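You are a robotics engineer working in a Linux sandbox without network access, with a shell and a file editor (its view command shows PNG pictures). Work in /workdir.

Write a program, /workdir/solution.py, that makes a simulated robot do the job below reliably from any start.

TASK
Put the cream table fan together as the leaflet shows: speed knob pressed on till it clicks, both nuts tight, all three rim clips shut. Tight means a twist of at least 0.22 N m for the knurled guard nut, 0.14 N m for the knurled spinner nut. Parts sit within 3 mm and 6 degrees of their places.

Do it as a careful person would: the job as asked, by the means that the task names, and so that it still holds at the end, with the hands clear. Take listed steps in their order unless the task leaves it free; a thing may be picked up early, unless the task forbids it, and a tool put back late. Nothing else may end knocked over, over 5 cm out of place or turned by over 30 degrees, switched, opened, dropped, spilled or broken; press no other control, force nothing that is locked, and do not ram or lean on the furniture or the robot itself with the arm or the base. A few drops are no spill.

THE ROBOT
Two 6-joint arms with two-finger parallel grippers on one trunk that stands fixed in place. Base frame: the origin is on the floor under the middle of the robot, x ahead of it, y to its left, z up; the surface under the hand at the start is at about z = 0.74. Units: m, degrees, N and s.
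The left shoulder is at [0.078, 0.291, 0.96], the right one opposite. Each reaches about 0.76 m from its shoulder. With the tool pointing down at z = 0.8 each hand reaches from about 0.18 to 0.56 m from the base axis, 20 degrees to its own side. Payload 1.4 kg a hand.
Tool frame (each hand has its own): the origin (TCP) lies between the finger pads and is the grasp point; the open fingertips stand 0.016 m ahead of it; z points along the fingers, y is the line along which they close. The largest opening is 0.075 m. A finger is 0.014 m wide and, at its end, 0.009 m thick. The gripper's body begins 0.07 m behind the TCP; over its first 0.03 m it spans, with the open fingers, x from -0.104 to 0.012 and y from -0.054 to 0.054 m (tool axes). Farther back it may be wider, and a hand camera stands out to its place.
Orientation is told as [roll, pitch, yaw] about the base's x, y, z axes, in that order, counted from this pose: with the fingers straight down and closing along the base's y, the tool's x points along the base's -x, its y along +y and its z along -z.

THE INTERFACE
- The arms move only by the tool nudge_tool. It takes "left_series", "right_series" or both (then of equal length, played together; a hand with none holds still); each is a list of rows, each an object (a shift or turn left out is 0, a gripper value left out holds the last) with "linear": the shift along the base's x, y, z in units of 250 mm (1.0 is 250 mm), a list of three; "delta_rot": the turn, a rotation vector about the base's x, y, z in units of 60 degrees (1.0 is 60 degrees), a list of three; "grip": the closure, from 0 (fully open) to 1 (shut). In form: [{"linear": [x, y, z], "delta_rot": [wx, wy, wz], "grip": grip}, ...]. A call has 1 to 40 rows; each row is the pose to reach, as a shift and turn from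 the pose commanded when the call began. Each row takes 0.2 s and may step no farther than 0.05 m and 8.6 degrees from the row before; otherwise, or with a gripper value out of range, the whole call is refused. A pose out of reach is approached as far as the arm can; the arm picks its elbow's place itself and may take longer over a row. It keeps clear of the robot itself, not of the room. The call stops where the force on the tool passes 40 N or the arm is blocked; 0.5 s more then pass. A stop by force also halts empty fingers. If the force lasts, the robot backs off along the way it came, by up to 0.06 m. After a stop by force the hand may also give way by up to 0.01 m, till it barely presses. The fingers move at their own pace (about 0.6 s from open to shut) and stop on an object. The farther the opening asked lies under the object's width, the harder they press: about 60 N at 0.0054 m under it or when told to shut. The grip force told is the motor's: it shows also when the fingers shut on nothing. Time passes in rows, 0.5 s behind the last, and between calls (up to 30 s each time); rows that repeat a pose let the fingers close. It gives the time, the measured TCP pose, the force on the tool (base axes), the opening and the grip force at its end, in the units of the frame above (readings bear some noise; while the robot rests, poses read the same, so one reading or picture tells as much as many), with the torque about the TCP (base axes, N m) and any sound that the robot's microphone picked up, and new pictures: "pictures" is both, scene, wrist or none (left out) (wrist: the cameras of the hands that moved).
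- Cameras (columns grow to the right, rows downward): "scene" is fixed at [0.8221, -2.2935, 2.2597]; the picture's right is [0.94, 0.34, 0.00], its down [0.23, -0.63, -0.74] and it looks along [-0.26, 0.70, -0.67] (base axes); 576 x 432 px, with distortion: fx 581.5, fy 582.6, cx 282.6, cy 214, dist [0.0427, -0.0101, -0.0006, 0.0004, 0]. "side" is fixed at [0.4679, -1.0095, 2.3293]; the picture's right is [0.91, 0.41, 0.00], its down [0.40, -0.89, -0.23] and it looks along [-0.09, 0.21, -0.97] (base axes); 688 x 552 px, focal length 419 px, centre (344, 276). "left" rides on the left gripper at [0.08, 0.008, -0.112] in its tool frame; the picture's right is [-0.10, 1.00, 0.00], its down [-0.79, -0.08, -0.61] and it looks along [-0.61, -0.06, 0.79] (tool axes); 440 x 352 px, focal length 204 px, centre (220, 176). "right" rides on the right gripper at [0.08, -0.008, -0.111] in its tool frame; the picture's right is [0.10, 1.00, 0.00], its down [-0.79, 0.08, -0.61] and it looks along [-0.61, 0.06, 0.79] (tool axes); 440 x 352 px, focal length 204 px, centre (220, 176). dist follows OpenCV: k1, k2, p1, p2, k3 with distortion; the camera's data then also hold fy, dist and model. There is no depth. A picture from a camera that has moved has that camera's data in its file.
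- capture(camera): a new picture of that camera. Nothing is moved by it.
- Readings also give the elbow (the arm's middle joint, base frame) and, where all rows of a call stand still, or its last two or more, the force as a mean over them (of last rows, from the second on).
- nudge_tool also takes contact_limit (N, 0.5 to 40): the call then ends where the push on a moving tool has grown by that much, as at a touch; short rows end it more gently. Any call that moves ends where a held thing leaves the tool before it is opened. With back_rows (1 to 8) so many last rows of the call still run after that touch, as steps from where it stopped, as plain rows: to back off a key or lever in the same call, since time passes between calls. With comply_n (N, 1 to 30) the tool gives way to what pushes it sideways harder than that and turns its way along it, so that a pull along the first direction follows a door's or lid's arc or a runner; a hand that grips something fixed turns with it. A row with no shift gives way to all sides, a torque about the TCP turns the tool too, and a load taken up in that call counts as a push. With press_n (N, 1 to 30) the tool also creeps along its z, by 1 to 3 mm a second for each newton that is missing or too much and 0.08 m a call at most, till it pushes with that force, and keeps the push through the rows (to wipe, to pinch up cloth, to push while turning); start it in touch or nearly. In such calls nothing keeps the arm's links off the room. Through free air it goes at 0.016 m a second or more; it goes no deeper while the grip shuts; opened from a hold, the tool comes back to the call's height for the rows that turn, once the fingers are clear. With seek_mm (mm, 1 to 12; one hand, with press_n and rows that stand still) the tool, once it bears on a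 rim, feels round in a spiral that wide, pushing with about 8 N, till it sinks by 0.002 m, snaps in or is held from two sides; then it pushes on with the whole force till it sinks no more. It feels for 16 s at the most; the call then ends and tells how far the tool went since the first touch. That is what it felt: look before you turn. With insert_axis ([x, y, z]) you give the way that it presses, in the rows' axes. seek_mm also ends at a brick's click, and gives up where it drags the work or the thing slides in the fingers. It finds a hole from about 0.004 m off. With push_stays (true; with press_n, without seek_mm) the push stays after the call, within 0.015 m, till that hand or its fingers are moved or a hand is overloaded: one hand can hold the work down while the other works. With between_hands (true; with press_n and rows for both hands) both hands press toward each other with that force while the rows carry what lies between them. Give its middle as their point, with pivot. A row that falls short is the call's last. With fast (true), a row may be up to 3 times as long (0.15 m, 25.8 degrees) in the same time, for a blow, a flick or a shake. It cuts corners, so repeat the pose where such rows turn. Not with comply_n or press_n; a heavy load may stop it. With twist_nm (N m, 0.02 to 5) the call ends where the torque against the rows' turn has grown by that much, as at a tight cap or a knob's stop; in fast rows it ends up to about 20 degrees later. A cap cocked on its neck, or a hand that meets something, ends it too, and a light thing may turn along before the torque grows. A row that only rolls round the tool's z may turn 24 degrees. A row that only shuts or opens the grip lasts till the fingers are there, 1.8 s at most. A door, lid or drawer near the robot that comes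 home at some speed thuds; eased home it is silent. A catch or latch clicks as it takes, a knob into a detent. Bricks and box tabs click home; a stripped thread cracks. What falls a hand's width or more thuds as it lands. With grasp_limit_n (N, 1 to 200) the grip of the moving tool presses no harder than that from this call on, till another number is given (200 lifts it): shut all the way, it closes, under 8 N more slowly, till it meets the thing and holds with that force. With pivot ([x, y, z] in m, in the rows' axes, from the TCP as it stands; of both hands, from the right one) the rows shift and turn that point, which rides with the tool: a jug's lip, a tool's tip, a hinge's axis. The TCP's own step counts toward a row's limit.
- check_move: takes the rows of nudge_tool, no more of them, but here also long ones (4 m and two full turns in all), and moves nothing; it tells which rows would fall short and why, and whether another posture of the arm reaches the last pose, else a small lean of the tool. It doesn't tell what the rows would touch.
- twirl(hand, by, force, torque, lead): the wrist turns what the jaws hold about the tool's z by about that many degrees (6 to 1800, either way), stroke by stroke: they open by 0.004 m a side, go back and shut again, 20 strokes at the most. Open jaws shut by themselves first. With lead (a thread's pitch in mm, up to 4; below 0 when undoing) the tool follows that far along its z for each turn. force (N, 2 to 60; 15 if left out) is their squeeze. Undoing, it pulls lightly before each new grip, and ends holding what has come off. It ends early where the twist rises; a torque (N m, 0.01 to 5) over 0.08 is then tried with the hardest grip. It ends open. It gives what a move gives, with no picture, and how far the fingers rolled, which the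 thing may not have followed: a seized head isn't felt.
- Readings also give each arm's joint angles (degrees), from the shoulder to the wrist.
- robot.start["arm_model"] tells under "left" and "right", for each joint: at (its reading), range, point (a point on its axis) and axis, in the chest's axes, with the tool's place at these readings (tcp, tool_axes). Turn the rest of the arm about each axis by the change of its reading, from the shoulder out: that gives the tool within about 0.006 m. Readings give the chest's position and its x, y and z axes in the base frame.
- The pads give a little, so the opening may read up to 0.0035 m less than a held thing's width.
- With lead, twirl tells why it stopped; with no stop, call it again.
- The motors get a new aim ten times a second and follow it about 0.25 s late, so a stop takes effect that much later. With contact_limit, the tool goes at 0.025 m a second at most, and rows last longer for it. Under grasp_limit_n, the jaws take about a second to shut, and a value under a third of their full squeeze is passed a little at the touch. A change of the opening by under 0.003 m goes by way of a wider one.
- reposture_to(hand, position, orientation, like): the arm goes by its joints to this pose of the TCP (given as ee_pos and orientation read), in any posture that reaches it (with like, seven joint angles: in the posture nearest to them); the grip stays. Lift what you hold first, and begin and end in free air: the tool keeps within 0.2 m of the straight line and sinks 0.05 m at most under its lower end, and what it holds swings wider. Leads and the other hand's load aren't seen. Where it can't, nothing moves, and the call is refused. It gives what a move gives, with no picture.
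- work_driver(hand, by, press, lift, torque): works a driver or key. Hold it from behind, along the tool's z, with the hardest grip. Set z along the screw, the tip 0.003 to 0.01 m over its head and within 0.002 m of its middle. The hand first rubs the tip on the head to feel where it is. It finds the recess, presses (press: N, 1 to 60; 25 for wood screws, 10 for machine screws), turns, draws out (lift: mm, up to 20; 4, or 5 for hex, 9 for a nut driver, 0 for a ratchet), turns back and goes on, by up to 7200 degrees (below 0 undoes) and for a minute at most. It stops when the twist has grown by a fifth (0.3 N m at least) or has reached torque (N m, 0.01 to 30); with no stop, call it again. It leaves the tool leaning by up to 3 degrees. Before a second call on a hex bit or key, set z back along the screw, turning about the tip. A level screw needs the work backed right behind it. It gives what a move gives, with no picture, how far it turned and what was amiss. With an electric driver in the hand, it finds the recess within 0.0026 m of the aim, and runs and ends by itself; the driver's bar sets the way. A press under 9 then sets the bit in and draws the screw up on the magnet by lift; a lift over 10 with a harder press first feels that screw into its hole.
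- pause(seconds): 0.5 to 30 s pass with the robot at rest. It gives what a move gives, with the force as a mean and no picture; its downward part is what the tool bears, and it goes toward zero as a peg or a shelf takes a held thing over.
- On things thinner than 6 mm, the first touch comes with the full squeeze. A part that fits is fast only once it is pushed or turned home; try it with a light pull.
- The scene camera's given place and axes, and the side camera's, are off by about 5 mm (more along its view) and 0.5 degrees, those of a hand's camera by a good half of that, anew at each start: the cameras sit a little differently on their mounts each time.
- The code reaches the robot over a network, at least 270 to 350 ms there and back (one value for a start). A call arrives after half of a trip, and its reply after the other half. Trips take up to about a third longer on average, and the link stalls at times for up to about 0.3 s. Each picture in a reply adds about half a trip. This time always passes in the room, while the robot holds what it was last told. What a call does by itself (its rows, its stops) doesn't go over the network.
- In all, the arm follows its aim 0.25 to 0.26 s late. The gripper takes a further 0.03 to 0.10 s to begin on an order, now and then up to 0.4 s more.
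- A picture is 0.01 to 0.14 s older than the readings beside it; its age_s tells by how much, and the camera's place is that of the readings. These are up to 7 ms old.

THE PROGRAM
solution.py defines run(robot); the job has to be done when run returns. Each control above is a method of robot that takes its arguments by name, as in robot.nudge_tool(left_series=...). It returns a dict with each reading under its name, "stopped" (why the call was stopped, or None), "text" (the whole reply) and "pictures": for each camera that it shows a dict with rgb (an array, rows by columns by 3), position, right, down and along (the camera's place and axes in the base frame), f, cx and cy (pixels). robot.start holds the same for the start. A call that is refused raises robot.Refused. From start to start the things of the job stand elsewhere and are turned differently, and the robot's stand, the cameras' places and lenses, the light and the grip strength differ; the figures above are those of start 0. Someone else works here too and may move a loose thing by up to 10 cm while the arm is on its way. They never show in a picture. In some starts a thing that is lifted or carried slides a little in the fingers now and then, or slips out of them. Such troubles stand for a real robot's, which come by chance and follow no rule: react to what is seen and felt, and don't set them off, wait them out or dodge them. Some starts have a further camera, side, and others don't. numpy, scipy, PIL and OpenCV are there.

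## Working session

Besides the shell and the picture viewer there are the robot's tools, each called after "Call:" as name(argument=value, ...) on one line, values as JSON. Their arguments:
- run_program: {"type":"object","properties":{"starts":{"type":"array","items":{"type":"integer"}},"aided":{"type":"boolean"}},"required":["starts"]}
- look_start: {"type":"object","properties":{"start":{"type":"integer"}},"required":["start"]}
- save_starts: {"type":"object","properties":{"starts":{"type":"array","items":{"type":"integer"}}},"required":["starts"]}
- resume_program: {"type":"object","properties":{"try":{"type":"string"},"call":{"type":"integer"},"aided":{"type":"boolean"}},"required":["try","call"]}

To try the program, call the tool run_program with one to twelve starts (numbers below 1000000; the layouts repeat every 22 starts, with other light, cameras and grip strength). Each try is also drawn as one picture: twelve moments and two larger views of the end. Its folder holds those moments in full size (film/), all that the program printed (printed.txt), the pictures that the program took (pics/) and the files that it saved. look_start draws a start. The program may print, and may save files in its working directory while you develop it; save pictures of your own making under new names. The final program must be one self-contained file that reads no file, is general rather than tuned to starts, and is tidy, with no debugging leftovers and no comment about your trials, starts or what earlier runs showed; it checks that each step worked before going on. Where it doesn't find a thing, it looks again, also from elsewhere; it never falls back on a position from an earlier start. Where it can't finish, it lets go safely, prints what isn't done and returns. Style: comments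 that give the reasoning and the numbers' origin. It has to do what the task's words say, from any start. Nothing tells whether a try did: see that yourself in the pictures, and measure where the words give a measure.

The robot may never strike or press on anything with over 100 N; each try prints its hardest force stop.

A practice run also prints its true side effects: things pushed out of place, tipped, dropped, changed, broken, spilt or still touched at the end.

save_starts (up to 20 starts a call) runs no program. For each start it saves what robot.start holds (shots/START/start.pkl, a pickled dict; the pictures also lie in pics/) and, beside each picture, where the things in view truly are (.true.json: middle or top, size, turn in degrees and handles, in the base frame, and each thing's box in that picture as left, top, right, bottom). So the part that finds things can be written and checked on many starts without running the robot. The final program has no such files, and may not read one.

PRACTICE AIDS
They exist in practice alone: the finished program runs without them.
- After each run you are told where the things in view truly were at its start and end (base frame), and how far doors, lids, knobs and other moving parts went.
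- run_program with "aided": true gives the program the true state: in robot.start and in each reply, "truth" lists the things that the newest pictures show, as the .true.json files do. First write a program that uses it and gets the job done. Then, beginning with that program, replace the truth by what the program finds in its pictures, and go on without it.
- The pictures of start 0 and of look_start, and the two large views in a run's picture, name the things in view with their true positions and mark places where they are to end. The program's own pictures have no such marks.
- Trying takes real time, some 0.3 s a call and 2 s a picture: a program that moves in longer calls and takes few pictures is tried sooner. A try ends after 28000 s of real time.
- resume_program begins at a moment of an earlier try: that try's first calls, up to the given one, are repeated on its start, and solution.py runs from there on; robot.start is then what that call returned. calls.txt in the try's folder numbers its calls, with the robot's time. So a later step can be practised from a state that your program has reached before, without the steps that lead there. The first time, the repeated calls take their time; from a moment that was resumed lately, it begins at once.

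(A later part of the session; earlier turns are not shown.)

Call:
run_program(starts=[385,386,387,388,389,390,391,392,393,394,395,396])

```text
start 385: the program ran to its end; ended at 2057 s after 805 calls; force stops 0; side effects: none; picture: runs/053_start385/film.png
truly, at the start (base frame, m): cream table fan middle [0.444, -0.081, 0.841], turned -41.0 degrees; rear guard middle [0.566, -0.218, 0.757], turned -51.0 degrees; blue propeller middle [0.691, -0.051, 0.753], turned 5.0 degrees; front guard middle [0.296, 0.089, 0.768], turned -33.0 degrees; speed knob middle [0.354, 0.268, 0.749], turned -145.0 degrees; knurled guard nut middle [0.547, 0.166, 0.747], turned 8.0 degrees; knurled spinner nut middle [0.508, 0.114, 0.749], turned -47.0 degrees; back rim clip middle [0.352, 0.176, 0.748], turned to 110.0 degrees (shut 0.0, open 110.0); red test lead middle [0.181, 0.207, 0.742]; red plug middle [0.288, 0.285, 0.746], turned -45.0 degrees; right rim clip middle [0.343, -0.003, 0.748], turned to 110.0 degrees (shut 0.0, open 110.0); red plug middle [0.26, 0.314, 0.746], turned -45.0 degrees; yellow plug middle [0.232, 0.342, 0.746], turned -45.0 degrees
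truly, at the end (base frame, m): cream table fan middle [0.444, -0.081, 0.841], turned -41.0 degrees; rear guard middle [0.463, -0.058, 0.907], turned -40.0 degrees; blue propeller middle [0.466, -0.063, 0.922], turned -20.0 degrees; front guard middle [0.463, -0.057, 0.949], turned -40.0 degrees; speed knob middle [0.399, -0.132, 0.773], turned -96.0 degrees; knurled guard nut middle [0.463, -0.058, 0.899], turned -24.0 degrees; knurled spinner nut middle [0.463, -0.058, 0.945], turned 60.0 degrees; red plug middle [0.288, 0.285, 0.746], turned -45.0 degrees; right rim clip middle [0.494, -0.146, 0.919], turned to -0.0 degrees (shut 0.0, open 110.0); red test lead middle [0.181, 0.207, 0.742]; red plug middle [0.062, 0.512, 0.746], turned -45.0 degrees; red plug middle [0.034, 0.54, 0.746], turned -45.0 degrees; red test lead middle [-0.045, 0.433, 0.742]; yellow plug middle [0.005, 0.568, 0.746], turned -45.0 degrees
truly, parts that move: back rim clip turns from 0 (shut) to 110 (open) degrees: 110 at the start, -0 to 110 on the way, 0.2 at the end; right rim clip turns from 0 (shut) to 110 (open) degrees: 110 at the start, -0 to 110 on the way, -0 at the end; left rim clip turns from 0 (shut) to 110 (open) degrees: 110 at the start, -0 to 110 on the way, 0 at the end
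The fan is put together.

start 386: the program ran to its end; ended at 1984 s after 762 calls; force stops 0; side effects: none; picture: runs/053_start386/film.png
truly, at the start (base frame, m): cream table fan middle [0.484, -0.051, 0.841], turned -52.0 degrees; rear guard middle [0.614, -0.194, 0.757], turned -44.0 degrees; blue propeller middle [0.727, -0.016, 0.753], turned 5.0 degrees; front guard middle [0.338, 0.09, 0.768], turned -44.0 degrees; speed knob middle [0.572, 0.171, 0.749], turned -152.0 degrees; knurled guard nut middle [0.486, 0.205, 0.747], turned 147.0 degrees; knurled spinner nut middle [0.436, 0.302, 0.749], turned 76.0 degrees; red plug middle [0.182, 0.462, 0.746], turned -45.0 degrees; red plug middle [0.21, 0.434, 0.746], turned -45.0 degrees; black plug middle [0.154, 0.49, 0.746], turned -45.0 degrees; yellow plug middle [0.239, 0.405, 0.746], turned -45.0 degrees; yellow plug middle [0.267, 0.377, 0.746], turned -45.0 degrees; red plug middle [0.295, 0.349, 0.746], turned -45.0 degrees; red plug middle [0.324, 0.321, 0.746], turned -45.0 degrees; red test lead middle [0.104, 0.355, 0.742]; yellow test lead middle [0.16, 0.299, 0.742]
truly, at the end (base frame, m): cream table fan middle [0.483, -0.05, 0.841], turned -52.0 degrees; rear guard middle [0.507, -0.032, 0.907], turned -51.0 degrees; blue propeller middle [0.503, -0.035, 0.922], turned -104.0 degrees; front guard middle [0.506, -0.032, 0.949], turned -53.0 degrees; speed knob middle [0.429, -0.092, 0.773], turned -174.0 degrees; knurled guard nut middle [0.507, -0.032, 0.899], turned 119.0 degrees; knurled spinner nut middle [0.507, -0.032, 0.945], turned 166.0 degrees; yellow plug middle [0.267, 0.377, 0.746], turned -45.0 degrees; red plug middle [0.295, 0.349, 0.746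], turned -45.0 degrees; red plug middle [0.21, 0.434, 0.746], turned -45.0 degrees; red plug middle [0.324, 0.321, 0.746], turned -45.0 degrees; yellow test lead middle [0.16, 0.299, 0.742]; red test lead middle [0.217, 0.242, 0.742]; right rim clip middle [0.518, -0.126, 0.919], turned to 0.0 degrees (shut 0.0, open 110.0)
truly, parts that move: back rim clip turns from 0 (shut) to 110 (open) degrees: 110 at the start, -0 to 110 on the way, -0 at the end; right rim clip turns from 0 (shut) to 110 (open) degrees: 110 at the start, -0 to 110 on the way, 0 at the end; left rim clip turns from 0 (shut) to 110 (open) degrees: 110 at the start, -0 to 110 on the way, 0 at the end
The fan is put together.

start 387: the program ran to its end; ended at 1934 s after 771 calls; force stops 0; side effects: none; picture: runs/053_start387/film.png
truly, at the start (base frame, m): cream table fan middle [0.513, -0.152, 0.841], turned -34.0 degrees; rear guard middle [0.648, -0.304, 0.757], turned -47.0 degrees; blue propeller middle [0.698, -0.062, 0.753], turned 138.0 degrees; front guard middle [0.41, 0.076, 0.768], turned -44.0 degrees; speed knob middle [0.496, 0.239, 0.749], turned -139.0 degrees; knurled guard nut middle [0.607, 0.013, 0.747], turned -55.0 degrees; knurled spinner nut middle [0.579, 0.125, 0.749], turned -149.0 degrees; black plug middle [0.189, 0.384, 0.746], turned -45.0 degrees; red plug middle [0.217, 0.356, 0.746], turned -45.0 degrees; black plug middle [0.161, 0.413, 0.746], turned -45.0 degrees; red plug middle [0.246, 0.328, 0.746], turned -45.0 degrees; yellow plug middle [0.274, 0.299, 0.746], turned -45.0 degrees; yellow plug middle [0.302, 0.271, 0.746], turned -45.0 degrees; red plug middle [0.331, 0.243, 0.746], turned -45.0 degrees; red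 test lead middle [0.139, 0.249, 0.742]; red plug middle [0.359, 0.214, 0.746], turned -45.0 degrees
truly, at the end (base frame, m): cream table fan middle [0.512, -0.151, 0.841], turned -34.0 degrees; rear guard middle [0.529, -0.126, 0.907], turned -33.0 degrees; blue propeller middle [0.528, -0.121, 0.922], turned 140.0 degrees; front guard middle [0.529, -0.127, 0.949], turned -33.0 degrees; speed knob middle [0.474, -0.207, 0.773], turned 115.0 degrees; knurled guard nut middle [0.529, -0.126, 0.899], turned -18.0 degrees; knurled spinner nut middle [0.529, -0.126, 0.945], turned -110.0 degrees; red plug middle [0.246, 0.328, 0.746], turned -45.0 degrees; yellow plug middle [0.274, 0.299, 0.746], turned -45.0 degrees; left rim clip middle [0.435, -0.121, 0.919], turned to 0.0 degrees (shut 0.0, open 110.0); yellow plug middle [0.302, 0.271, 0.746], turned -45.0 degrees; red plug middle [0.331, 0.243, 0.746], turned -45.0 degrees; right rim clip middle [0.572, -0.211, 0.919], turned to 0.0 degrees (shut 0.0, open 110.0); red plug middle [0.359, 0.214, 0.746], turned -45.0 degrees; yellow test lead middle [0.195, 0.193, 0.742]; red test lead middle [0.252, 0.136, 0.742]
truly, parts that move: left rim clip turns from 0 (shut) to 110 (open) degrees: 110 at the start, -0 to 110 on the way, 0 at the end; back rim clip turns from 0 (shut) to 110 (open) degrees: 110 at the start, -0 to 110 on the way, 0 at the end; right rim clip turns from 0 (shut) to 110 (open) degrees: 110 at the start, -0 to 110 on the way, 0 at the end
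fit_knob: the speed knob is not where it was
The fan is put together.

start 388: the program ran to its end; ended at 1883 s after 709 calls; force stops 0; side effects: none; picture: runs/053_start388/film.png
truly, at the start (base frame, m): cream table fan middle [0.421, -0.08, 0.841], turned -47.0 degrees; rear guard middle [0.554, -0.196, 0.757], turned -47.0 degrees; blue propeller middle [0.691, -0.051, 0.753], turned 5.0 degrees; front guard middle [0.294, 0.073, 0.768], turned -48.0 degrees; speed knob middle [0.533, 0.03, 0.749], turned 38.0 degrees; knurled guard nut middle [0.538, 0.122, 0.747], turned -60.0 degrees; knurled spinner nut middle [0.454, 0.156, 0.749], turned -84.0 degrees; back rim clip middle [0.371, 0.142, 0.748], turned to 110.0 degrees (shut 0.0, open 110.0); left rim clip middle [0.196, 0.105, 0.748], turned to 110.0 degrees (shut 0.0, open 110.0); right rim clip middle [0.316, -0.028, 0.748], turned to 110.0 degrees (shut 0.0, open 110.0); red plug middle [0.288, 0.285, 0.746], turned -45.0 degrees; red test lead middle [0.181, 0.207, 0.742]; red plug middle [0.26, 0.314, 0.746], turned -45.0 degrees; yellow test lead middle [0.124, 0.263, 0.742]
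truly, at the end (base frame, m): cream table fan middle [0.421, -0.079, 0.841], turned -48.0 degrees; rear guard middle [0.443, -0.059, 0.907], turned -47.0 degrees; blue propeller middle [0.447, -0.062, 0.922], turned 2.0 degrees; front guard middle [0.442, -0.059, 0.949], turned -48.0 degrees; speed knob middle [0.37, -0.124, 0.773], turned 150.0 degrees; knurled guard nut middle [0.443, -0.059, 0.899], turned -7.0 degrees; knurled spinner nut middle [0.443, -0.059, 0.945], turned -25.0 degrees; right rim clip middle [0.463, -0.151, 0.919], turned to 0.0 degrees (shut 0.0, open 110.0); yellow test lead middle [0.124, 0.263, 0.742]; red test lead middle [0.181, 0.207, 0.742]
truly, parts that move: back rim clip turns from 0 (shut) to 110 (open) degrees: 110 at the start, -0 to 110 on the way, -0 at the end; left rim clip turns from 0 (shut) to 110 (open) degrees: 110 at the start, -0 to 110 on the way, 0 at the end; right rim clip turns from 0 (shut) to 110 (open) degrees: 110 at the start, -0 to 110 on the way, 0 at the end
The fan is put together.

start 389: the program ran to its end; ended at 2007 s after 785 calls; force stops 0; side effects: none; picture: runs/053_start389/film.png
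truly, at the start (base frame, m): cream table fan middle [0.453, -0.055, 0.841], turned -40.0 degrees; rear guard middle [0.553, -0.207, 0.757], turned -44.0 degrees; blue propeller middle [0.691, -0.051, 0.753], turned 5.0 degrees; front guard middle [0.287, 0.096, 0.768], turned -57.0 degrees; speed knob middle [0.516, 0.126, 0.749], turned 110.0 degrees; knurled guard nut middle [0.485, 0.306, 0.747], turned -97.0 degrees; knurled spinner nut middle [0.475, 0.206, 0.749], turned 122.0 degrees; back rim clip middle [0.374, 0.152, 0.748], turned to 110.0 degrees (shut 0.0, open 110.0); left rim clip middle [0.195, 0.144, 0.748], turned to 110.0 degrees (shut 0.0, open 110.0); right rim clip middle [0.292, -0.007, 0.748], turned to 110.0 degrees (shut 0.0, open 110.0); red plug middle [0.288, 0.285, 0.746], turned -45.0 degrees; red test lead middle [0.181, 0.207, 0.742]; red plug middle [0.26, 0.314, 0.746], turned -45.0 degrees; yellow plug middle [0.232, 0.342, 0.746], turned -45.0 degrees
truly, at the end (base frame, m): cream table fan middle [0.453, -0.054, 0.841], turned -41.0 degrees; rear guard middle [0.473, -0.031, 0.907], turned -40.0 degrees; blue propeller middle [0.476, -0.035, 0.922], turned -18.0 degrees; front guard middle [0.472, -0.03, 0.949], turned -41.0 degrees; speed knob middle [0.409, -0.106, 0.773], turned -124.0 degrees; knurled guard nut middle [0.473, -0.031, 0.899], turned -175.0 degrees; knurled spinner nut middle [0.473, -0.031, 0.945], turned -167.0 degrees; red test lead middle [0.181, 0.207, 0.742]; yellow test lead middle [0.124, 0.263, 0.742]; right rim clip middle [0.503, -0.119, 0.919], turned to -0.0 degrees (shut 0.0, open 110.0); back rim clip middle [0.534, 0.041, 0.919], turned to 0.1 degrees (shut 0.0, open 110.0)
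truly, parts that move: back rim clip turns from 0 (shut) to 110 (open) degrees: 110 at the start, -0 to 110 on the way, 0.1 at the end; left rim clip turns from 0 (shut) to 110 (open) degrees: 110 at the start, -0 to 110 on the way, 0 at the end; right rim clip turns from 0 (shut) to 110 (open) degrees: 110 at the start, -0 to 110 on the way, -0 at the end
fit_knob: the speed knob is not where it was
The fan is put together.

start 390: the program ran to its end; ended at 1981 s after 782 calls; force stops 0; side effects: none; picture: runs/053_start390/film.png
truly, at the start (base frame, m): cream table fan middle [0.441, -0.065, 0.841], turned -43.0 degrees; rear guard middle [0.583, -0.234, 0.757], turned -41.0 degrees; blue propeller middle [0.691, -0.051, 0.753], turned 5.0 degrees; front guard middle [0.327, 0.102, 0.768], turned -45.0 degrees; speed knob middle [0.501, 0.115, 0.749], turned -78.0 degrees; knurled guard nut middle [0.517, 0.192, 0.747], turned 154.0 degrees; knurled spinner nut middle [0.549, 0.044, 0.749], turned -79.0 degrees; left rim clip middle [0.227, 0.129, 0.748], turned to 110.0 degrees (shut 0.0, open 110.0); back rim clip middle [0.4, 0.175, 0.748], turned to 110.0 degrees (shut 0.0, open 110.0); red plug middle [0.288, 0.285, 0.746], turned -45.0 degrees; red test lead middle [0.181, 0.207, 0.742]; right rim clip middle [0.354, 0.002, 0.748], turned to 110.0 degrees (shut 0.0, open 110.0); red plug middle [0.26, 0.314, 0.746], turned -45.0 degrees; yellow plug middle [0.232, 0.342, 0.746], turned -45.0 degrees; yellow test lead middle [0.124, 0.263, 0.742]; yellow plug middle [0.203, 0.37, 0.746], turned -45.0 degrees
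truly, at the end (base frame, m): cream table fan middle [0.441, -0.064, 0.841], turned -45.0 degrees; rear guard middle [0.462, -0.043, 0.907], turned -44.0 degrees; blue propeller middle [0.457, -0.041, 0.922], turned -163.0 degrees; front guard middle [0.461, -0.043, 0.949], turned -45.0 degrees; speed knob middle [0.393, -0.112, 0.773], turned -61.0 degrees; knurled guard nut middle [0.462, -0.043, 0.899], turned 99.0 degrees; knurled spinner nut middle [0.462, -0.043, 0.945], turned -1.0 degrees; yellow plug middle [0.232, 0.342, 0.746], turned -45.0 degrees; red plug middle [0.26, 0.314, 0.746], turned -45.0 degrees; yellow plug middle [0.203, 0.37, 0.746], turned -45.0 degrees; red plug middle [0.288, 0.285, 0.746], turned -45.0 degrees; red plug middle [0.175, 0.398, 0.746], turned -45.0 degrees; red plug middle [0.147, 0.427, 0.746], turned -45.0 degrees; right rim clip middle [0.485, -0.134, 0.919], turned to 0.0 degrees (shut 0.0, open 110.0); yellow test lead middle [0.124, 0.263, 0.742]; red test lead middle [0.181, 0.207, 0.742]
truly, parts that move: left rim clip turns from 0 (shut) to 110 (open) degrees: 110 at the start, -0 to 110 on the way, 0 at the end; back rim clip turns from 0 (shut) to 110 (open) degrees: 110 at the start, -0 to 110 on the way, -0 at the end; right rim clip turns from 0 (shut) to 110 (open) degrees: 110 at the start, -0 to 110 on the way, 0 at the end
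fit_rear_guard: the rear guard is not where it was
The fan is put together.

start 391: the program ran to its end; ended at 2146 s after 804 calls; force stops 0; side effects: none; picture: runs/053_start391/film.png
truly, at the start (base frame, m): cream table fan middle [0.523, -0.164, 0.841], turned -47.0 degrees; rear guard middle [0.674, -0.29, 0.757], turned -44.0 degrees; blue propeller middle [0.673, -0.026, 0.753], turned -47.0 degrees; front guard middle [0.403, 0.017, 0.768], turned -36.0 degrees; speed knob middle [0.431, 0.192, 0.749], turned -147.0 degrees; knurled guard nut middle [0.51, 0.181, 0.747], turned 150.0 degrees; knurled spinner nut middle [0.593, 0.075, 0.749], turned 173.0 degrees; black plug middle [0.189, 0.384, 0.746], turned -45.0 degrees; red plug middle [0.217, 0.356, 0.746], turned -45.0 degrees; black plug middle [0.161, 0.413, 0.746], turned -45.0 degrees; red plug middle [0.246, 0.328, 0.746], turned -45.0 degrees; yellow plug middle [0.274, 0.299, 0.746], turned -45.0 degrees; red plug middle [0.104, 0.469, 0.746], turned -45.0 degrees; right rim clip middle [0.445, -0.077, 0.748], turned to 110.0 degrees (shut 0.0, open 110.0); yellow plug middle [0.302, 0.271, 0.746], turned -45.0 degrees; left rim clip middle [0.3, 0.028, 0.748], turned to 110.0 degrees (shut 0.0, open 110.0)
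truly, at the end (base frame, m): cream table fan middle [0.523, -0.163, 0.841], turned -48.0 degrees; rear guard middle [0.545, -0.143, 0.907], turned -48.0 degrees; blue propeller middle [0.543, -0.147, 0.922], turned -66.0 degrees; front guard middle [0.544, -0.143, 0.949], turned -48.0 degrees; speed knob middle [0.473, -0.209, 0.773], turned -154.0 degrees; knurled guard nut middle [0.545, -0.143, 0.899], turned -170.0 degrees; knurled spinner nut middle [0.545, -0.143, 0.945], turned -126.0 degrees; yellow plug middle [0.274, 0.299, 0.746], turned -45.0 degrees; yellow plug middle [0.302, 0.271, 0.746], turned -45.0 degrees; red plug middle [0.331, 0.243, 0.746], turned -45.0 degrees; right rim clip middle [0.564, -0.235, 0.919], turned to 0.0 degrees (shut 0.0, open 110.0); left rim clip middle [0.454, -0.115, 0.919], turned to 0.0 degrees (shut 0.0, open 110.0); red plug middle [0.359, 0.214, 0.746], turned -45.0 degrees; red test lead middle [0.139, 0.249, 0.742]; red plug middle [0.104, 0.469, 0.746], turned -45.0 degrees; yellow test lead middle [0.195, 0.193, 0.742]
truly, parts that move: right rim clip turns from 0 (shut) to 110 (open) degrees: 110 at the start, -0 to 110 on the way, 0 at the end; left rim clip turns from 0 (shut) to 110 (open) degrees: 110 at the start, -0 to 110 on the way, 0 at the end; back rim clip turns from 0 (shut) to 110 (open) degrees: 110 at the start, -0 to 110 on the way, 0 at the end
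fit_guard_nut: the guard nut is not where it was
The fan is put together.

start 392: the program ran to its end; ended at 1850 s after 700 calls; force stops 0; side effects: none; picture: runs/053_start392/film.png
truly, at the start (base frame, m): cream table fan middle [0.514, -0.169, 0.841], turned -41.0 degrees; rear guard middle [0.653, -0.283, 0.757], turned -45.0 degrees; blue propeller middle [0.762, -0.122, 0.753], turned 5.0 degrees; front guard middle [0.379, -0.024, 0.768], turned -39.0 degrees; speed knob middle [0.612, 0.017, 0.749], turned 176.0 degrees; knurled guard nut middle [0.534, 0.145, 0.747], turned 175.0 degrees; knurled spinner nut middle [0.532, 0.036, 0.749], turned 40.0 degrees; red test lead middle [0.252, 0.136, 0.742]; left rim clip middle [0.276, -0.007, 0.748], turned to 110.0 degrees (shut 0.0, open 110.0); yellow test lead middle [0.195, 0.193, 0.742]; right rim clip middle [0.416, -0.12, 0.748], turned to 110.0 degrees (shut 0.0, open 110.0); red plug middle [0.359, 0.214, 0.746], turned -45.0 degrees; red plug middle [0.331, 0.243, 0.746], turned -45.0 degrees; yellow plug middle [0.302, 0.271, 0.746], turned -45.0 degrees; back rim clip middle [0.444, 0.057, 0.748], turned to 110.0 degrees (shut 0.0, open 110.0); red test lead middle [0.139, 0.249, 0.742]
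truly, at the end (base frame, m): cream table fan middle [0.514, -0.168, 0.841], turned -41.0 degrees; rear guard middle [0.534, -0.146, 0.907], turned -40.0 degrees; blue propeller middle [0.534, -0.151, 0.922], turned -49.0 degrees; front guard middle [0.533, -0.146, 0.949], turned -42.0 degrees; speed knob middle [0.469, -0.219, 0.773], turned -134.0 degrees; knurled guard nut middle [0.534, -0.146, 0.899], turned -62.0 degrees; knurled spinner nut middle [0.534, -0.146, 0.945], turned 166.0 degrees; red plug middle [0.217, 0.356, 0.746], turned -45.0 degrees; yellow plug middle [0.302, 0.271, 0.746], turned -45.0 degrees; left rim clip middle [0.441, -0.127, 0.919], turned to 0.0 degrees (shut 0.0, open 110.0); red plug middle [0.331, 0.243, 0.746], turned -45.0 degrees; red plug middle [0.359, 0.214, 0.746], turned -45.0 degrees; red test lead middle [0.139, 0.249, 0.742]; yellow test lead middle [0.195, 0.193, 0.742]; red test lead middle [0.252, 0.136, 0.742]
truly, parts that move: left rim clip turns from 0 (shut) to 110 (open) degrees: 110 at the start, -0 to 110 on the way, 0 at the end; right rim clip turns from 0 (shut) to 110 (open) degrees: 110 at the start, -0 to 110 on the way, 0 at the end; back rim clip turns from 0 (shut) to 110 (open) degrees: 110 at the start, -0 to 110 on the way, -0 at the end
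The fan is put together.

start 393: the program ran to its end; ended at 1942 s after 759 calls; force stops 0; side effects: none; picture: runs/053_start393/film.png
truly, at the start (base frame, m): cream table fan middle [0.442, -0.075, 0.841], turned -53.0 degrees; rear guard middle [0.57, -0.223, 0.757], turned -45.0 degrees; blue propeller middle [0.641, 0.001, 0.753], turned 44.0 degrees; front guard middle [0.288, 0.078, 0.768], turned -49.0 degrees; speed knob middle [0.477, 0.2, 0.749], turned 117.0 degrees; knurled guard nut middle [0.515, 0.156, 0.747], turned 38.0 degrees; knurled spinner nut middle [0.414, 0.173, 0.749], turned -78.0 degrees; red plug middle [0.175, 0.398, 0.746], turned -45.0 degrees; red plug middle [0.147, 0.427, 0.746], turned -45.0 degrees; yellow plug middle [0.203, 0.37, 0.746], turned -45.0 degrees; yellow plug middle [0.232, 0.342, 0.746], turned -45.0 degrees; red plug middle [0.26, 0.314, 0.746], turned -45.0 degrees; red plug middle [0.288, 0.285, 0.746], turned -45.0 degrees; yellow test lead middle [0.124, 0.263, 0.742]; red test lead middle [0.181, 0.207, 0.742]; back rim clip middle [0.366, 0.146, 0.748], turned to 110.0 degrees (shut 0.0, open 110.0)
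truly, at the end (base frame, m): cream table fan middle [0.443, -0.075, 0.841], turned -53.0 degrees; rear guard middle [0.467, -0.058, 0.907], turned -52.0 degrees; blue propeller middle [0.471, -0.059, 0.922], turned 13.0 degrees; front guard middle [0.466, -0.057, 0.949], turned -53.0 degrees; speed knob middle [0.388, -0.116, 0.773], turned 167.0 degrees; knurled guard nut middle [0.467, -0.057, 0.899], turned 32.0 degrees; knurled spinner nut middle [0.467, -0.057, 0.945], turned -29.0 degrees; red plug middle [0.26, 0.314, 0.746], turned -45.0 degrees; yellow plug middle [0.232, 0.342, 0.746], turned -45.0 degrees; red plug middle [0.288, 0.285, 0.746], turned -45.0 degrees; yellow plug middle [0.203, 0.37, 0.746], turned -45.0 degrees; right rim clip middle [0.479, -0.151, 0.919], turned to 0.0 degrees (shut 0.0, open 110.0); red test lead middle [0.181, 0.207, 0.742]; yellow test lead middle [0.124, 0.263, 0.742]; left rim clip middle [0.379, -0.021, 0.919], turned to 0.0 degrees (shut 0.0, open 110.0)
truly, parts that move: back rim clip turns from 0 (shut) to 110 (open) degrees: 110 at the start, -0 to 110 on the way, 0 at the end; left rim clip turns from 0 (shut) to 110 (open) degrees: 110 at the start, -0 to 110 on the way, 0 at the end; right rim clip turns from 0 (shut) to 110 (open) degrees: 110 at the start, -0 to 110 on the way, 0 at the end
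The fan is put together.

start 394: the program ran to its end; ended at 2126 s after 819 calls; force stops 0; side effects: none; picture: runs/053_start394/film.png
truly, at the start (base frame, m): cream table fan middle [0.484, -0.139, 0.841], turned -39.0 degrees; rear guard middle [0.61, -0.28, 0.757], turned -139.0 degrees; blue propeller middle [0.727, -0.087, 0.753], turned 5.0 degrees; front guard middle [0.376, 0.093, 0.768], turned -45.0 degrees; speed knob middle [0.492, 0.198, 0.749], turned -55.0 degrees; knurled guard nut middle [0.64, 0.049, 0.747], turned -178.0 degrees; knurled spinner nut middle [0.532, 0.018, 0.749], turned -76.0 degrees; left rim clip middle [0.276, 0.119, 0.748], turned to 110.0 degrees (shut 0.0, open 110.0); red test lead middle [0.217, 0.171, 0.742]; red plug middle [0.324, 0.25, 0.746], turned -45.0 degrees; red plug middle [0.295, 0.278, 0.746], turned -45.0 degrees; back rim clip middle [0.449, 0.166, 0.748], turned to 110.0 degrees (shut 0.0, open 110.0); right rim clip middle [0.403, -0.007, 0.748], turned to 110.0 degrees (shut 0.0, open 110.0); yellow plug middle [0.267, 0.306, 0.746], turned -45.0 degrees; yellow test lead middle [0.16, 0.228, 0.742]; yellow plug middle [0.239, 0.335, 0.746], turned -45.0 degrees
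truly, at the end (base frame, m): cream table fan middle [0.484, -0.139, 0.841], turned -40.0 degrees; rear guard middle [0.503, -0.115, 0.907], turned -40.0 degrees; blue propeller middle [0.505, -0.12, 0.922], turned -37.0 degrees; front guard middle [0.502, -0.116, 0.949], turned -40.0 degrees; speed knob middle [0.44, -0.191, 0.773], turned -36.0 degrees; knurled guard nut middle [0.503, -0.115, 0.899], turned -157.0 degrees; knurled spinner nut middle [0.503, -0.115, 0.945], turned 38.0 degrees; yellow plug middle [0.239, 0.335, 0.746], turned -45.0 degrees; red plug middle [0.21, 0.363, 0.746], turned -45.0 degrees; red plug middle [0.182, 0.391, 0.746], turned -45.0 degrees; red plug middle [0.295, 0.278, 0.746], turned -45.0 degrees; right rim clip middle [0.534, -0.204, 0.919], turned to 0.0 degrees (shut 0.0, open 110.0); left rim clip middle [0.409, -0.1, 0.919], turned to 0.0 degrees (shut 0.0, open 110.0); red plug middle [0.324, 0.25, 0.746], turned -45.0 degrees; yellow test lead middle [0.16, 0.228, 0.742]; red test lead middle [0.217, 0.171, 0.742]
truly, parts that move: left rim clip turns from 0 (shut) to 110 (open) degrees: 110 at the start, -0 to 110 on the way, 0 at the end; back rim clip turns from 0 (shut) to 110 (open) degrees: 110 at the start, -0 to 110 on the way, -0 at the end; right rim clip turns from 0 (shut) to 110 (open) degrees: 110 at the start, -0 to 110 on the way, 0 at the end
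The fan is put together.

start 395: the program ran to its end; ended at 2027 s after 743 calls; force stops 1, the hardest at 40 N; side effects: none; picture: runs/053_start395/film.png
truly, at the start (base frame, m): cream table fan middle [0.506, -0.032, 0.841], turned 138.0 degrees; rear guard middle [0.583, -0.212, 0.757], turned -45.0 degrees; blue propeller middle [0.731, -0.108, 0.753], turned 43.0 degrees; front guard middle [0.304, 0.08, 0.768], turned -36.0 degrees; speed knob middle [0.423, 0.303, 0.749], turned 68.0 degrees; knurled guard nut middle [0.508, 0.162, 0.747], turned -115.0 degrees; knurled spinner nut middle [0.43, 0.214, 0.749], turned 138.0 degrees; red plug middle [0.175, 0.398, 0.746], turned -45.0 degrees; red plug middle [0.147, 0.427, 0.746], turned -45.0 degrees; yellow plug middle [0.203, 0.37, 0.746], turned -45.0 degrees; yellow plug middle [0.232, 0.342, 0.746], turned -45.0 degrees; red plug middle [0.26, 0.314, 0.746], turned -45.0 degrees; red plug middle [0.288, 0.285, 0.746], turned -45.0 degrees; red plug middle [0.034, 0.54, 0.746], turned -45.0 degrees; yellow plug middle [0.005, 0.568, 0.746], turned -45.0 degrees; yellow test lead middle [0.124, 0.263, 0.742]
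truly, at the end (base frame, m): cream table fan middle [0.506, -0.033, 0.841], turned 138.0 degrees; rear guard middle [0.485, -0.055, 0.907], turned -41.0 degrees; blue propeller middle [0.486, -0.05, 0.922], turned 123.0 degrees; front guard middle [0.484, -0.055, 0.949], turned -101.0 degrees; speed knob middle [0.552, 0.017, 0.773], turned -108.0 degrees; knurled guard nut middle [0.485, -0.055, 0.899], turned -109.0 degrees; knurled spinner nut middle [0.485, -0.055, 0.945], turned -147.0 degrees; right rim clip middle [0.422, -0.126, 0.919], turned to 0.0 degrees (shut 0.0, open 110.0); yellow plug middle [0.232, 0.342, 0.746], turned -45.0 degrees; red plug middle [0.26, 0.314, 0.746], turned -45.0 degrees; yellow plug middle [0.203, 0.37, 0.746], turned -45.0 degrees; red plug middle [0.288, 0.285, 0.746], turned -45.0 degrees; red plug middle [0.175, 0.398, 0.746], turned -45.0 degrees; red plug middle [0.147, 0.427, 0.746], turned -45.0 degrees; yellow test lead middle [0.124, 0.263, 0.742]; red test lead middle [0.181, 0.207, 0.742]
truly, parts that move: back rim clip turns from 0 (shut) to 110 (open) degrees: 110 at the start, -0 to 110 on the way, 0 at the end; left rim clip turns from 0 (shut) to 110 (open) degrees: 110 at the start, -0 to 110 on the way, 0 at the end; right rim clip turns from 0 (shut) to 110 (open) degrees: 110 at the start, -0 to 110 on the way, 0 at the end
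fit_guard_nut: the guard nut is not where it was
fit_propeller: the right hand was stopped in row 4 (right hand): the force on the tool passed its limit at 40 N (the readings are from after the stop); the commanded pose is now the measured one
fit_propeller: the propeller is not where it was
The fan is put together.

start 396: the program ran to its end; ended at 1868 s after 711 calls; force stops 0; side effects: none; picture: runs/053_start396/film.png
truly, at the start (base frame, m): cream table fan middle [0.427, -0.075, 0.841], turned -42.0 degrees; rear guard middle [0.579, -0.272, 0.757], turned 65.0 degrees; blue propeller middle [0.656, -0.028, 0.753], turned -130.0 degrees; front guard middle [0.278, 0.076, 0.768], turned -47.0 degrees; speed knob middle [0.425, 0.197, 0.749], turned 43.0 degrees; knurled guard nut middle [0.489, 0.157, 0.747], turned 158.0 degrees; knurled spinner nut middle [0.571, 0.14, 0.749], turned -159.0 degrees; red plug middle [0.175, 0.398, 0.746], turned -45.0 degrees; yellow plug middle [0.203, 0.37, 0.746], turned -45.0 degrees; red plug middle [0.147, 0.427, 0.746], turned -45.0 degrees; yellow plug middle [0.232, 0.342, 0.746], turned -45.0 degrees; red plug middle [0.26, 0.314, 0.746], turned -45.0 degrees; black plug middle [0.09, 0.483, 0.746], turned -45.0 degrees; red plug middle [0.288, 0.285, 0.746], turned -45.0 degrees; red plug middle [0.062, 0.512, 0.746], turned -45.0 degrees; red plug middle [0.034, 0.54, 0.746], turned -45.0 degrees
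truly, at the end (base frame, m): cream table fan middle [0.427, -0.075, 0.841], turned -43.0 degrees; rear guard middle [0.448, -0.053, 0.907], turned 137.0 degrees; blue propeller middle [0.444, -0.05, 0.922], turned -167.0 degrees; front guard middle [0.447, -0.053, 0.949], turned -43.0 degrees; speed knob middle [0.381, -0.125, 0.773], turned 29.0 degrees; knurled guard nut middle [0.448, -0.053, 0.899], turned -147.0 degrees; knurled spinner nut middle [0.448, -0.053, 0.945], turned -163.0 degrees; red plug middle [0.26, 0.314, 0.746], turned -45.0 degrees; yellow plug middle [0.232, 0.342, 0.746], turned -45.0 degrees; red plug middle [0.288, 0.285, 0.746], turned -45.0 degrees; yellow plug middle [0.203, 0.37, 0.746], turned -45.0 degrees; red plug middle [0.175, 0.398, 0.746], turned -45.0 degrees; red plug middle [0.147, 0.427, 0.746], turned -45.0 degrees; right rim clip middle [0.475, -0.143, 0.919], turned to 0.0 degrees (shut 0.0, open 110.0); red test lead middle [0.181, 0.207, 0.742]; yellow test lead middle [0.124, 0.263, 0.742]
truly, parts that move: back rim clip turns from 0 (shut) to 110 (open) degrees: 110 at the start, -0 to 110 on the way, -0 at the end; left rim clip turns from 0 (shut) to 110 (open) degrees: 110 at the start, -0 to 110 on the way, 0 at the end; right rim clip turns from 0 (shut) to 110 (open) degrees: 110 at the start, -0 to 110 on the way, 0 at the end
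The fan is put together.
```

```bash
cd /workdir && cmp solution.py runs/053_start395/solution.py && echo same; cd runs/053_start395; grep -n -v "nudge_tool$\|capture$" calls.txt | head; n=$(grep "pause" calls.txt | head -1 | cut -d' ' -f1); sed -n "$((n-22)),$((n+22))p" calls.txt | tr '\n' ';'; echo; echo "captures before: $(head -$n calls.txt | grep -c capture)"; ls pics | grep -c png; ls pics | grep png | head -8; ls film
```

```text
same
349:349 933.4 s pause
327 882.6 s nudge_tool;328 887.1 s nudge_tool;329 888.6 s nudge_tool;330 890.1 s nudge_tool;331 892.0 s nudge_tool;332 892.4 s capture;333 894.9 s nudge_tool;334 901.6 s nudge_tool;335 902.9 s nudge_tool;336 910.3 s nudge_tool;337 911.7 s nudge_tool;338 912.8 s nudge_tool;339 913.2 s capture;340 915.8 s nudge_tool;341 917.0 s nudge_tool;342 918.1 s nudge_tool;343 918.5 s capture;344 920.4 s nudge_tool;345 922.5 s nudge_tool;346 924.2 s nudge_tool;347 925.9 s nudge_tool;348 928.6 s nudge_tool;349 933.4 s pause;350 935.5 s nudge_tool;351 942.6 s nudge_tool;352 949.1 s nudge_tool;353 955.9 s nudge_tool;354 957.5 s nudge_tool;355 957.9 s capture;356 960.1 s nudge_tool;357 966.8 s nudge_tool;358 975.0 s nudge_tool;359 976.8 s nudge_tool;360 977.9 s nudge_tool;361 978.3 s capture;362 980.7 s nudge_tool;363 982.3 s nudge_tool;364 984.4 s nudge_tool;365 985.5 s nudge_tool;366 985.9 s capture;367 988.4 s nudge_tool;368 996.1 s nudge_tool;369 1002.5 s nudge_tool;370 1003.5 s nudge_tool;371 1003.9 s capture;
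captures before: 78
146
000_left.png
000_right.png
000_scene.png
000_side.png
004_left.png
006_left.png
009_left.png
011_left.png
00_0s.png
01_55s.png
02_94s.png
03_198s.png
04_317s.png
05_452s.png
06_696s.png
07_916s.png
08_1142s.png
09_1411s.png
10_1654s.png
11_2027s.png
```

```bash
cd /workdir && python3 - <<'E'
import glob,cv2,numpy as np,os
fs=[f for f in sorted(glob.glob('runs/053_start395/pics/*.png')) if not os.path.basename(f).startswith('000')]
sel=fs[76:80]; print(sel)
ims=[cv2.resize(cv2.imread(f)[::-1,::-1],None,fx=1.4,fy=1.4,interpolation=cv2.INTER_CUBIC) for f in sel]
cv2.imwrite('pics/a.png',np.vstack([np.hstack(ims[:2]),np.hstack(ims[2:])]))
E
```

```text
['runs/053_start395/pics/387_right.png', 'runs/053_start395/pics/392_right.png', 'runs/053_start395/pics/404_right.png', 'runs/053_start395/pics/411_left.png']
```

View /workdir/pics/a.png

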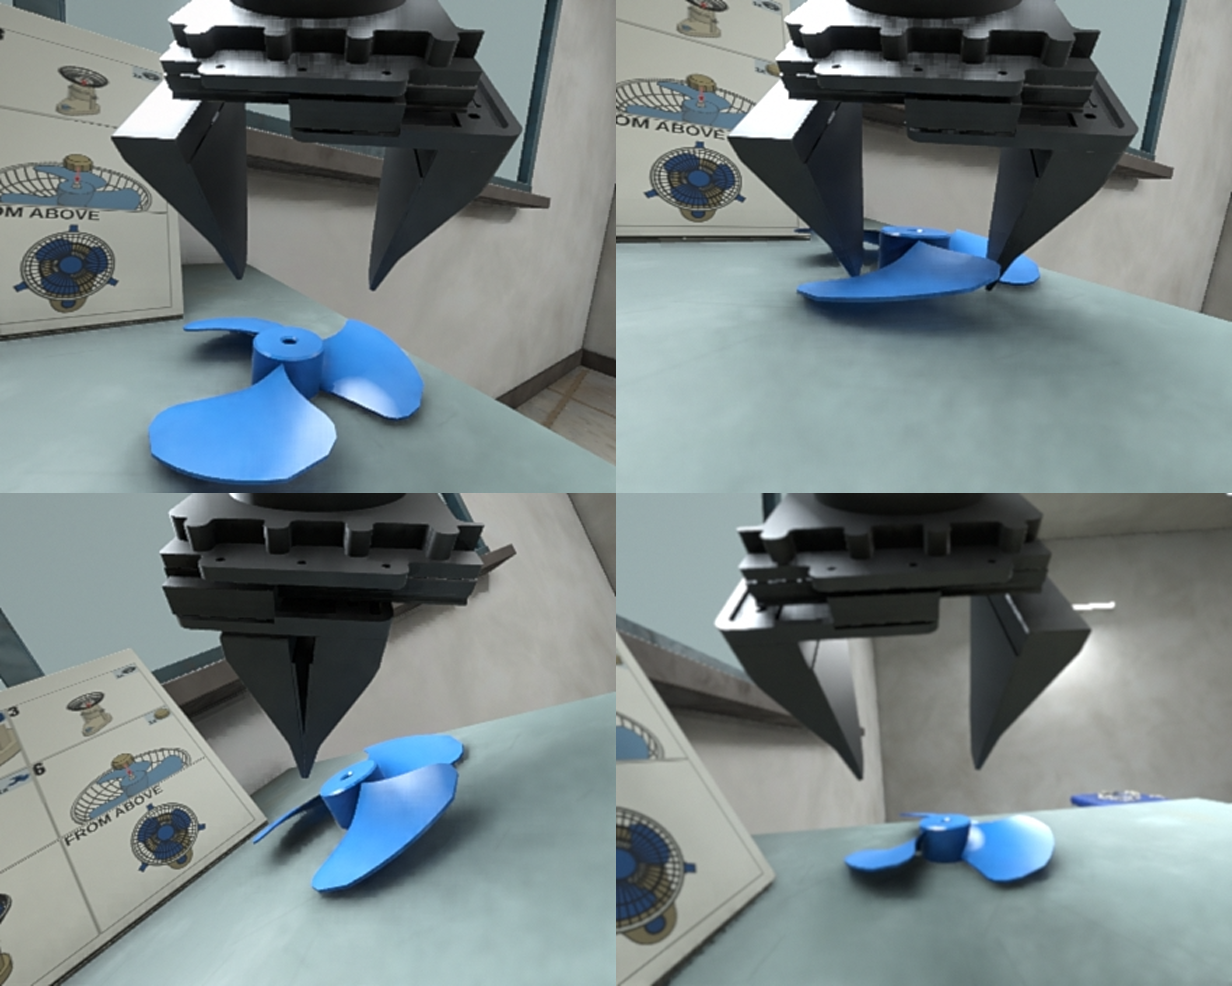

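```bash
cd /workdir && cmp solution.py runs/053_start395/solution.py && echo "same as tried" && python3 -m py_compile solution.py && echo compiles && wc -l solution.py && grep -nE "open\(|pickle|imread|imwrite|np\.load|np\.save|truth|\.json" solution.py; ls -d runs/053_* | wc -l; ls runs/053_start395
```

```text
same as tried
compiles
2891 solution.py
168:    """One arm: its readings, and the errors that separate them from the truth."""
340:# The readings lie degrees off the truth, mostly by constant errors of the joints' zeros.
12
calls.txt
film
film.png
pics
printed.txt
solution.py
```

```bash
cd /workdir && for d in runs/053_*; do echo "== $d"; tail -n 4 $d/printed.txt; done
```

```text
== runs/053_start385
The fan is put together.
== runs/053_start386
The fan is put together.
== runs/053_start387
fit_knob: the speed knob is not where it was
The fan is put together.
== runs/053_start388
The fan is put together.
== runs/053_start389
fit_knob: the speed knob is not where it was
The fan is put together.
== runs/053_start390
fit_rear_guard: the rear guard is not where it was
The fan is put together.
== runs/053_start391
fit_guard_nut: the guard nut is not where it was
The fan is put together.
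== runs/053_start392
The fan is put together.
== runs/053_start393
The fan is put together.
== runs/053_start394
The fan is put together.
== runs/053_start395
fit_guard_nut: the guard nut is not where it was
fit_propeller: the right hand was stopped in row 4 (right hand): the force on the tool passed its limit at 40 N (the readings are from after the stop); the commanded pose is now the measured one
fit_propeller: the propeller is not where it was
The fan is put together.
== runs/053_start396
The fan is put together.
```

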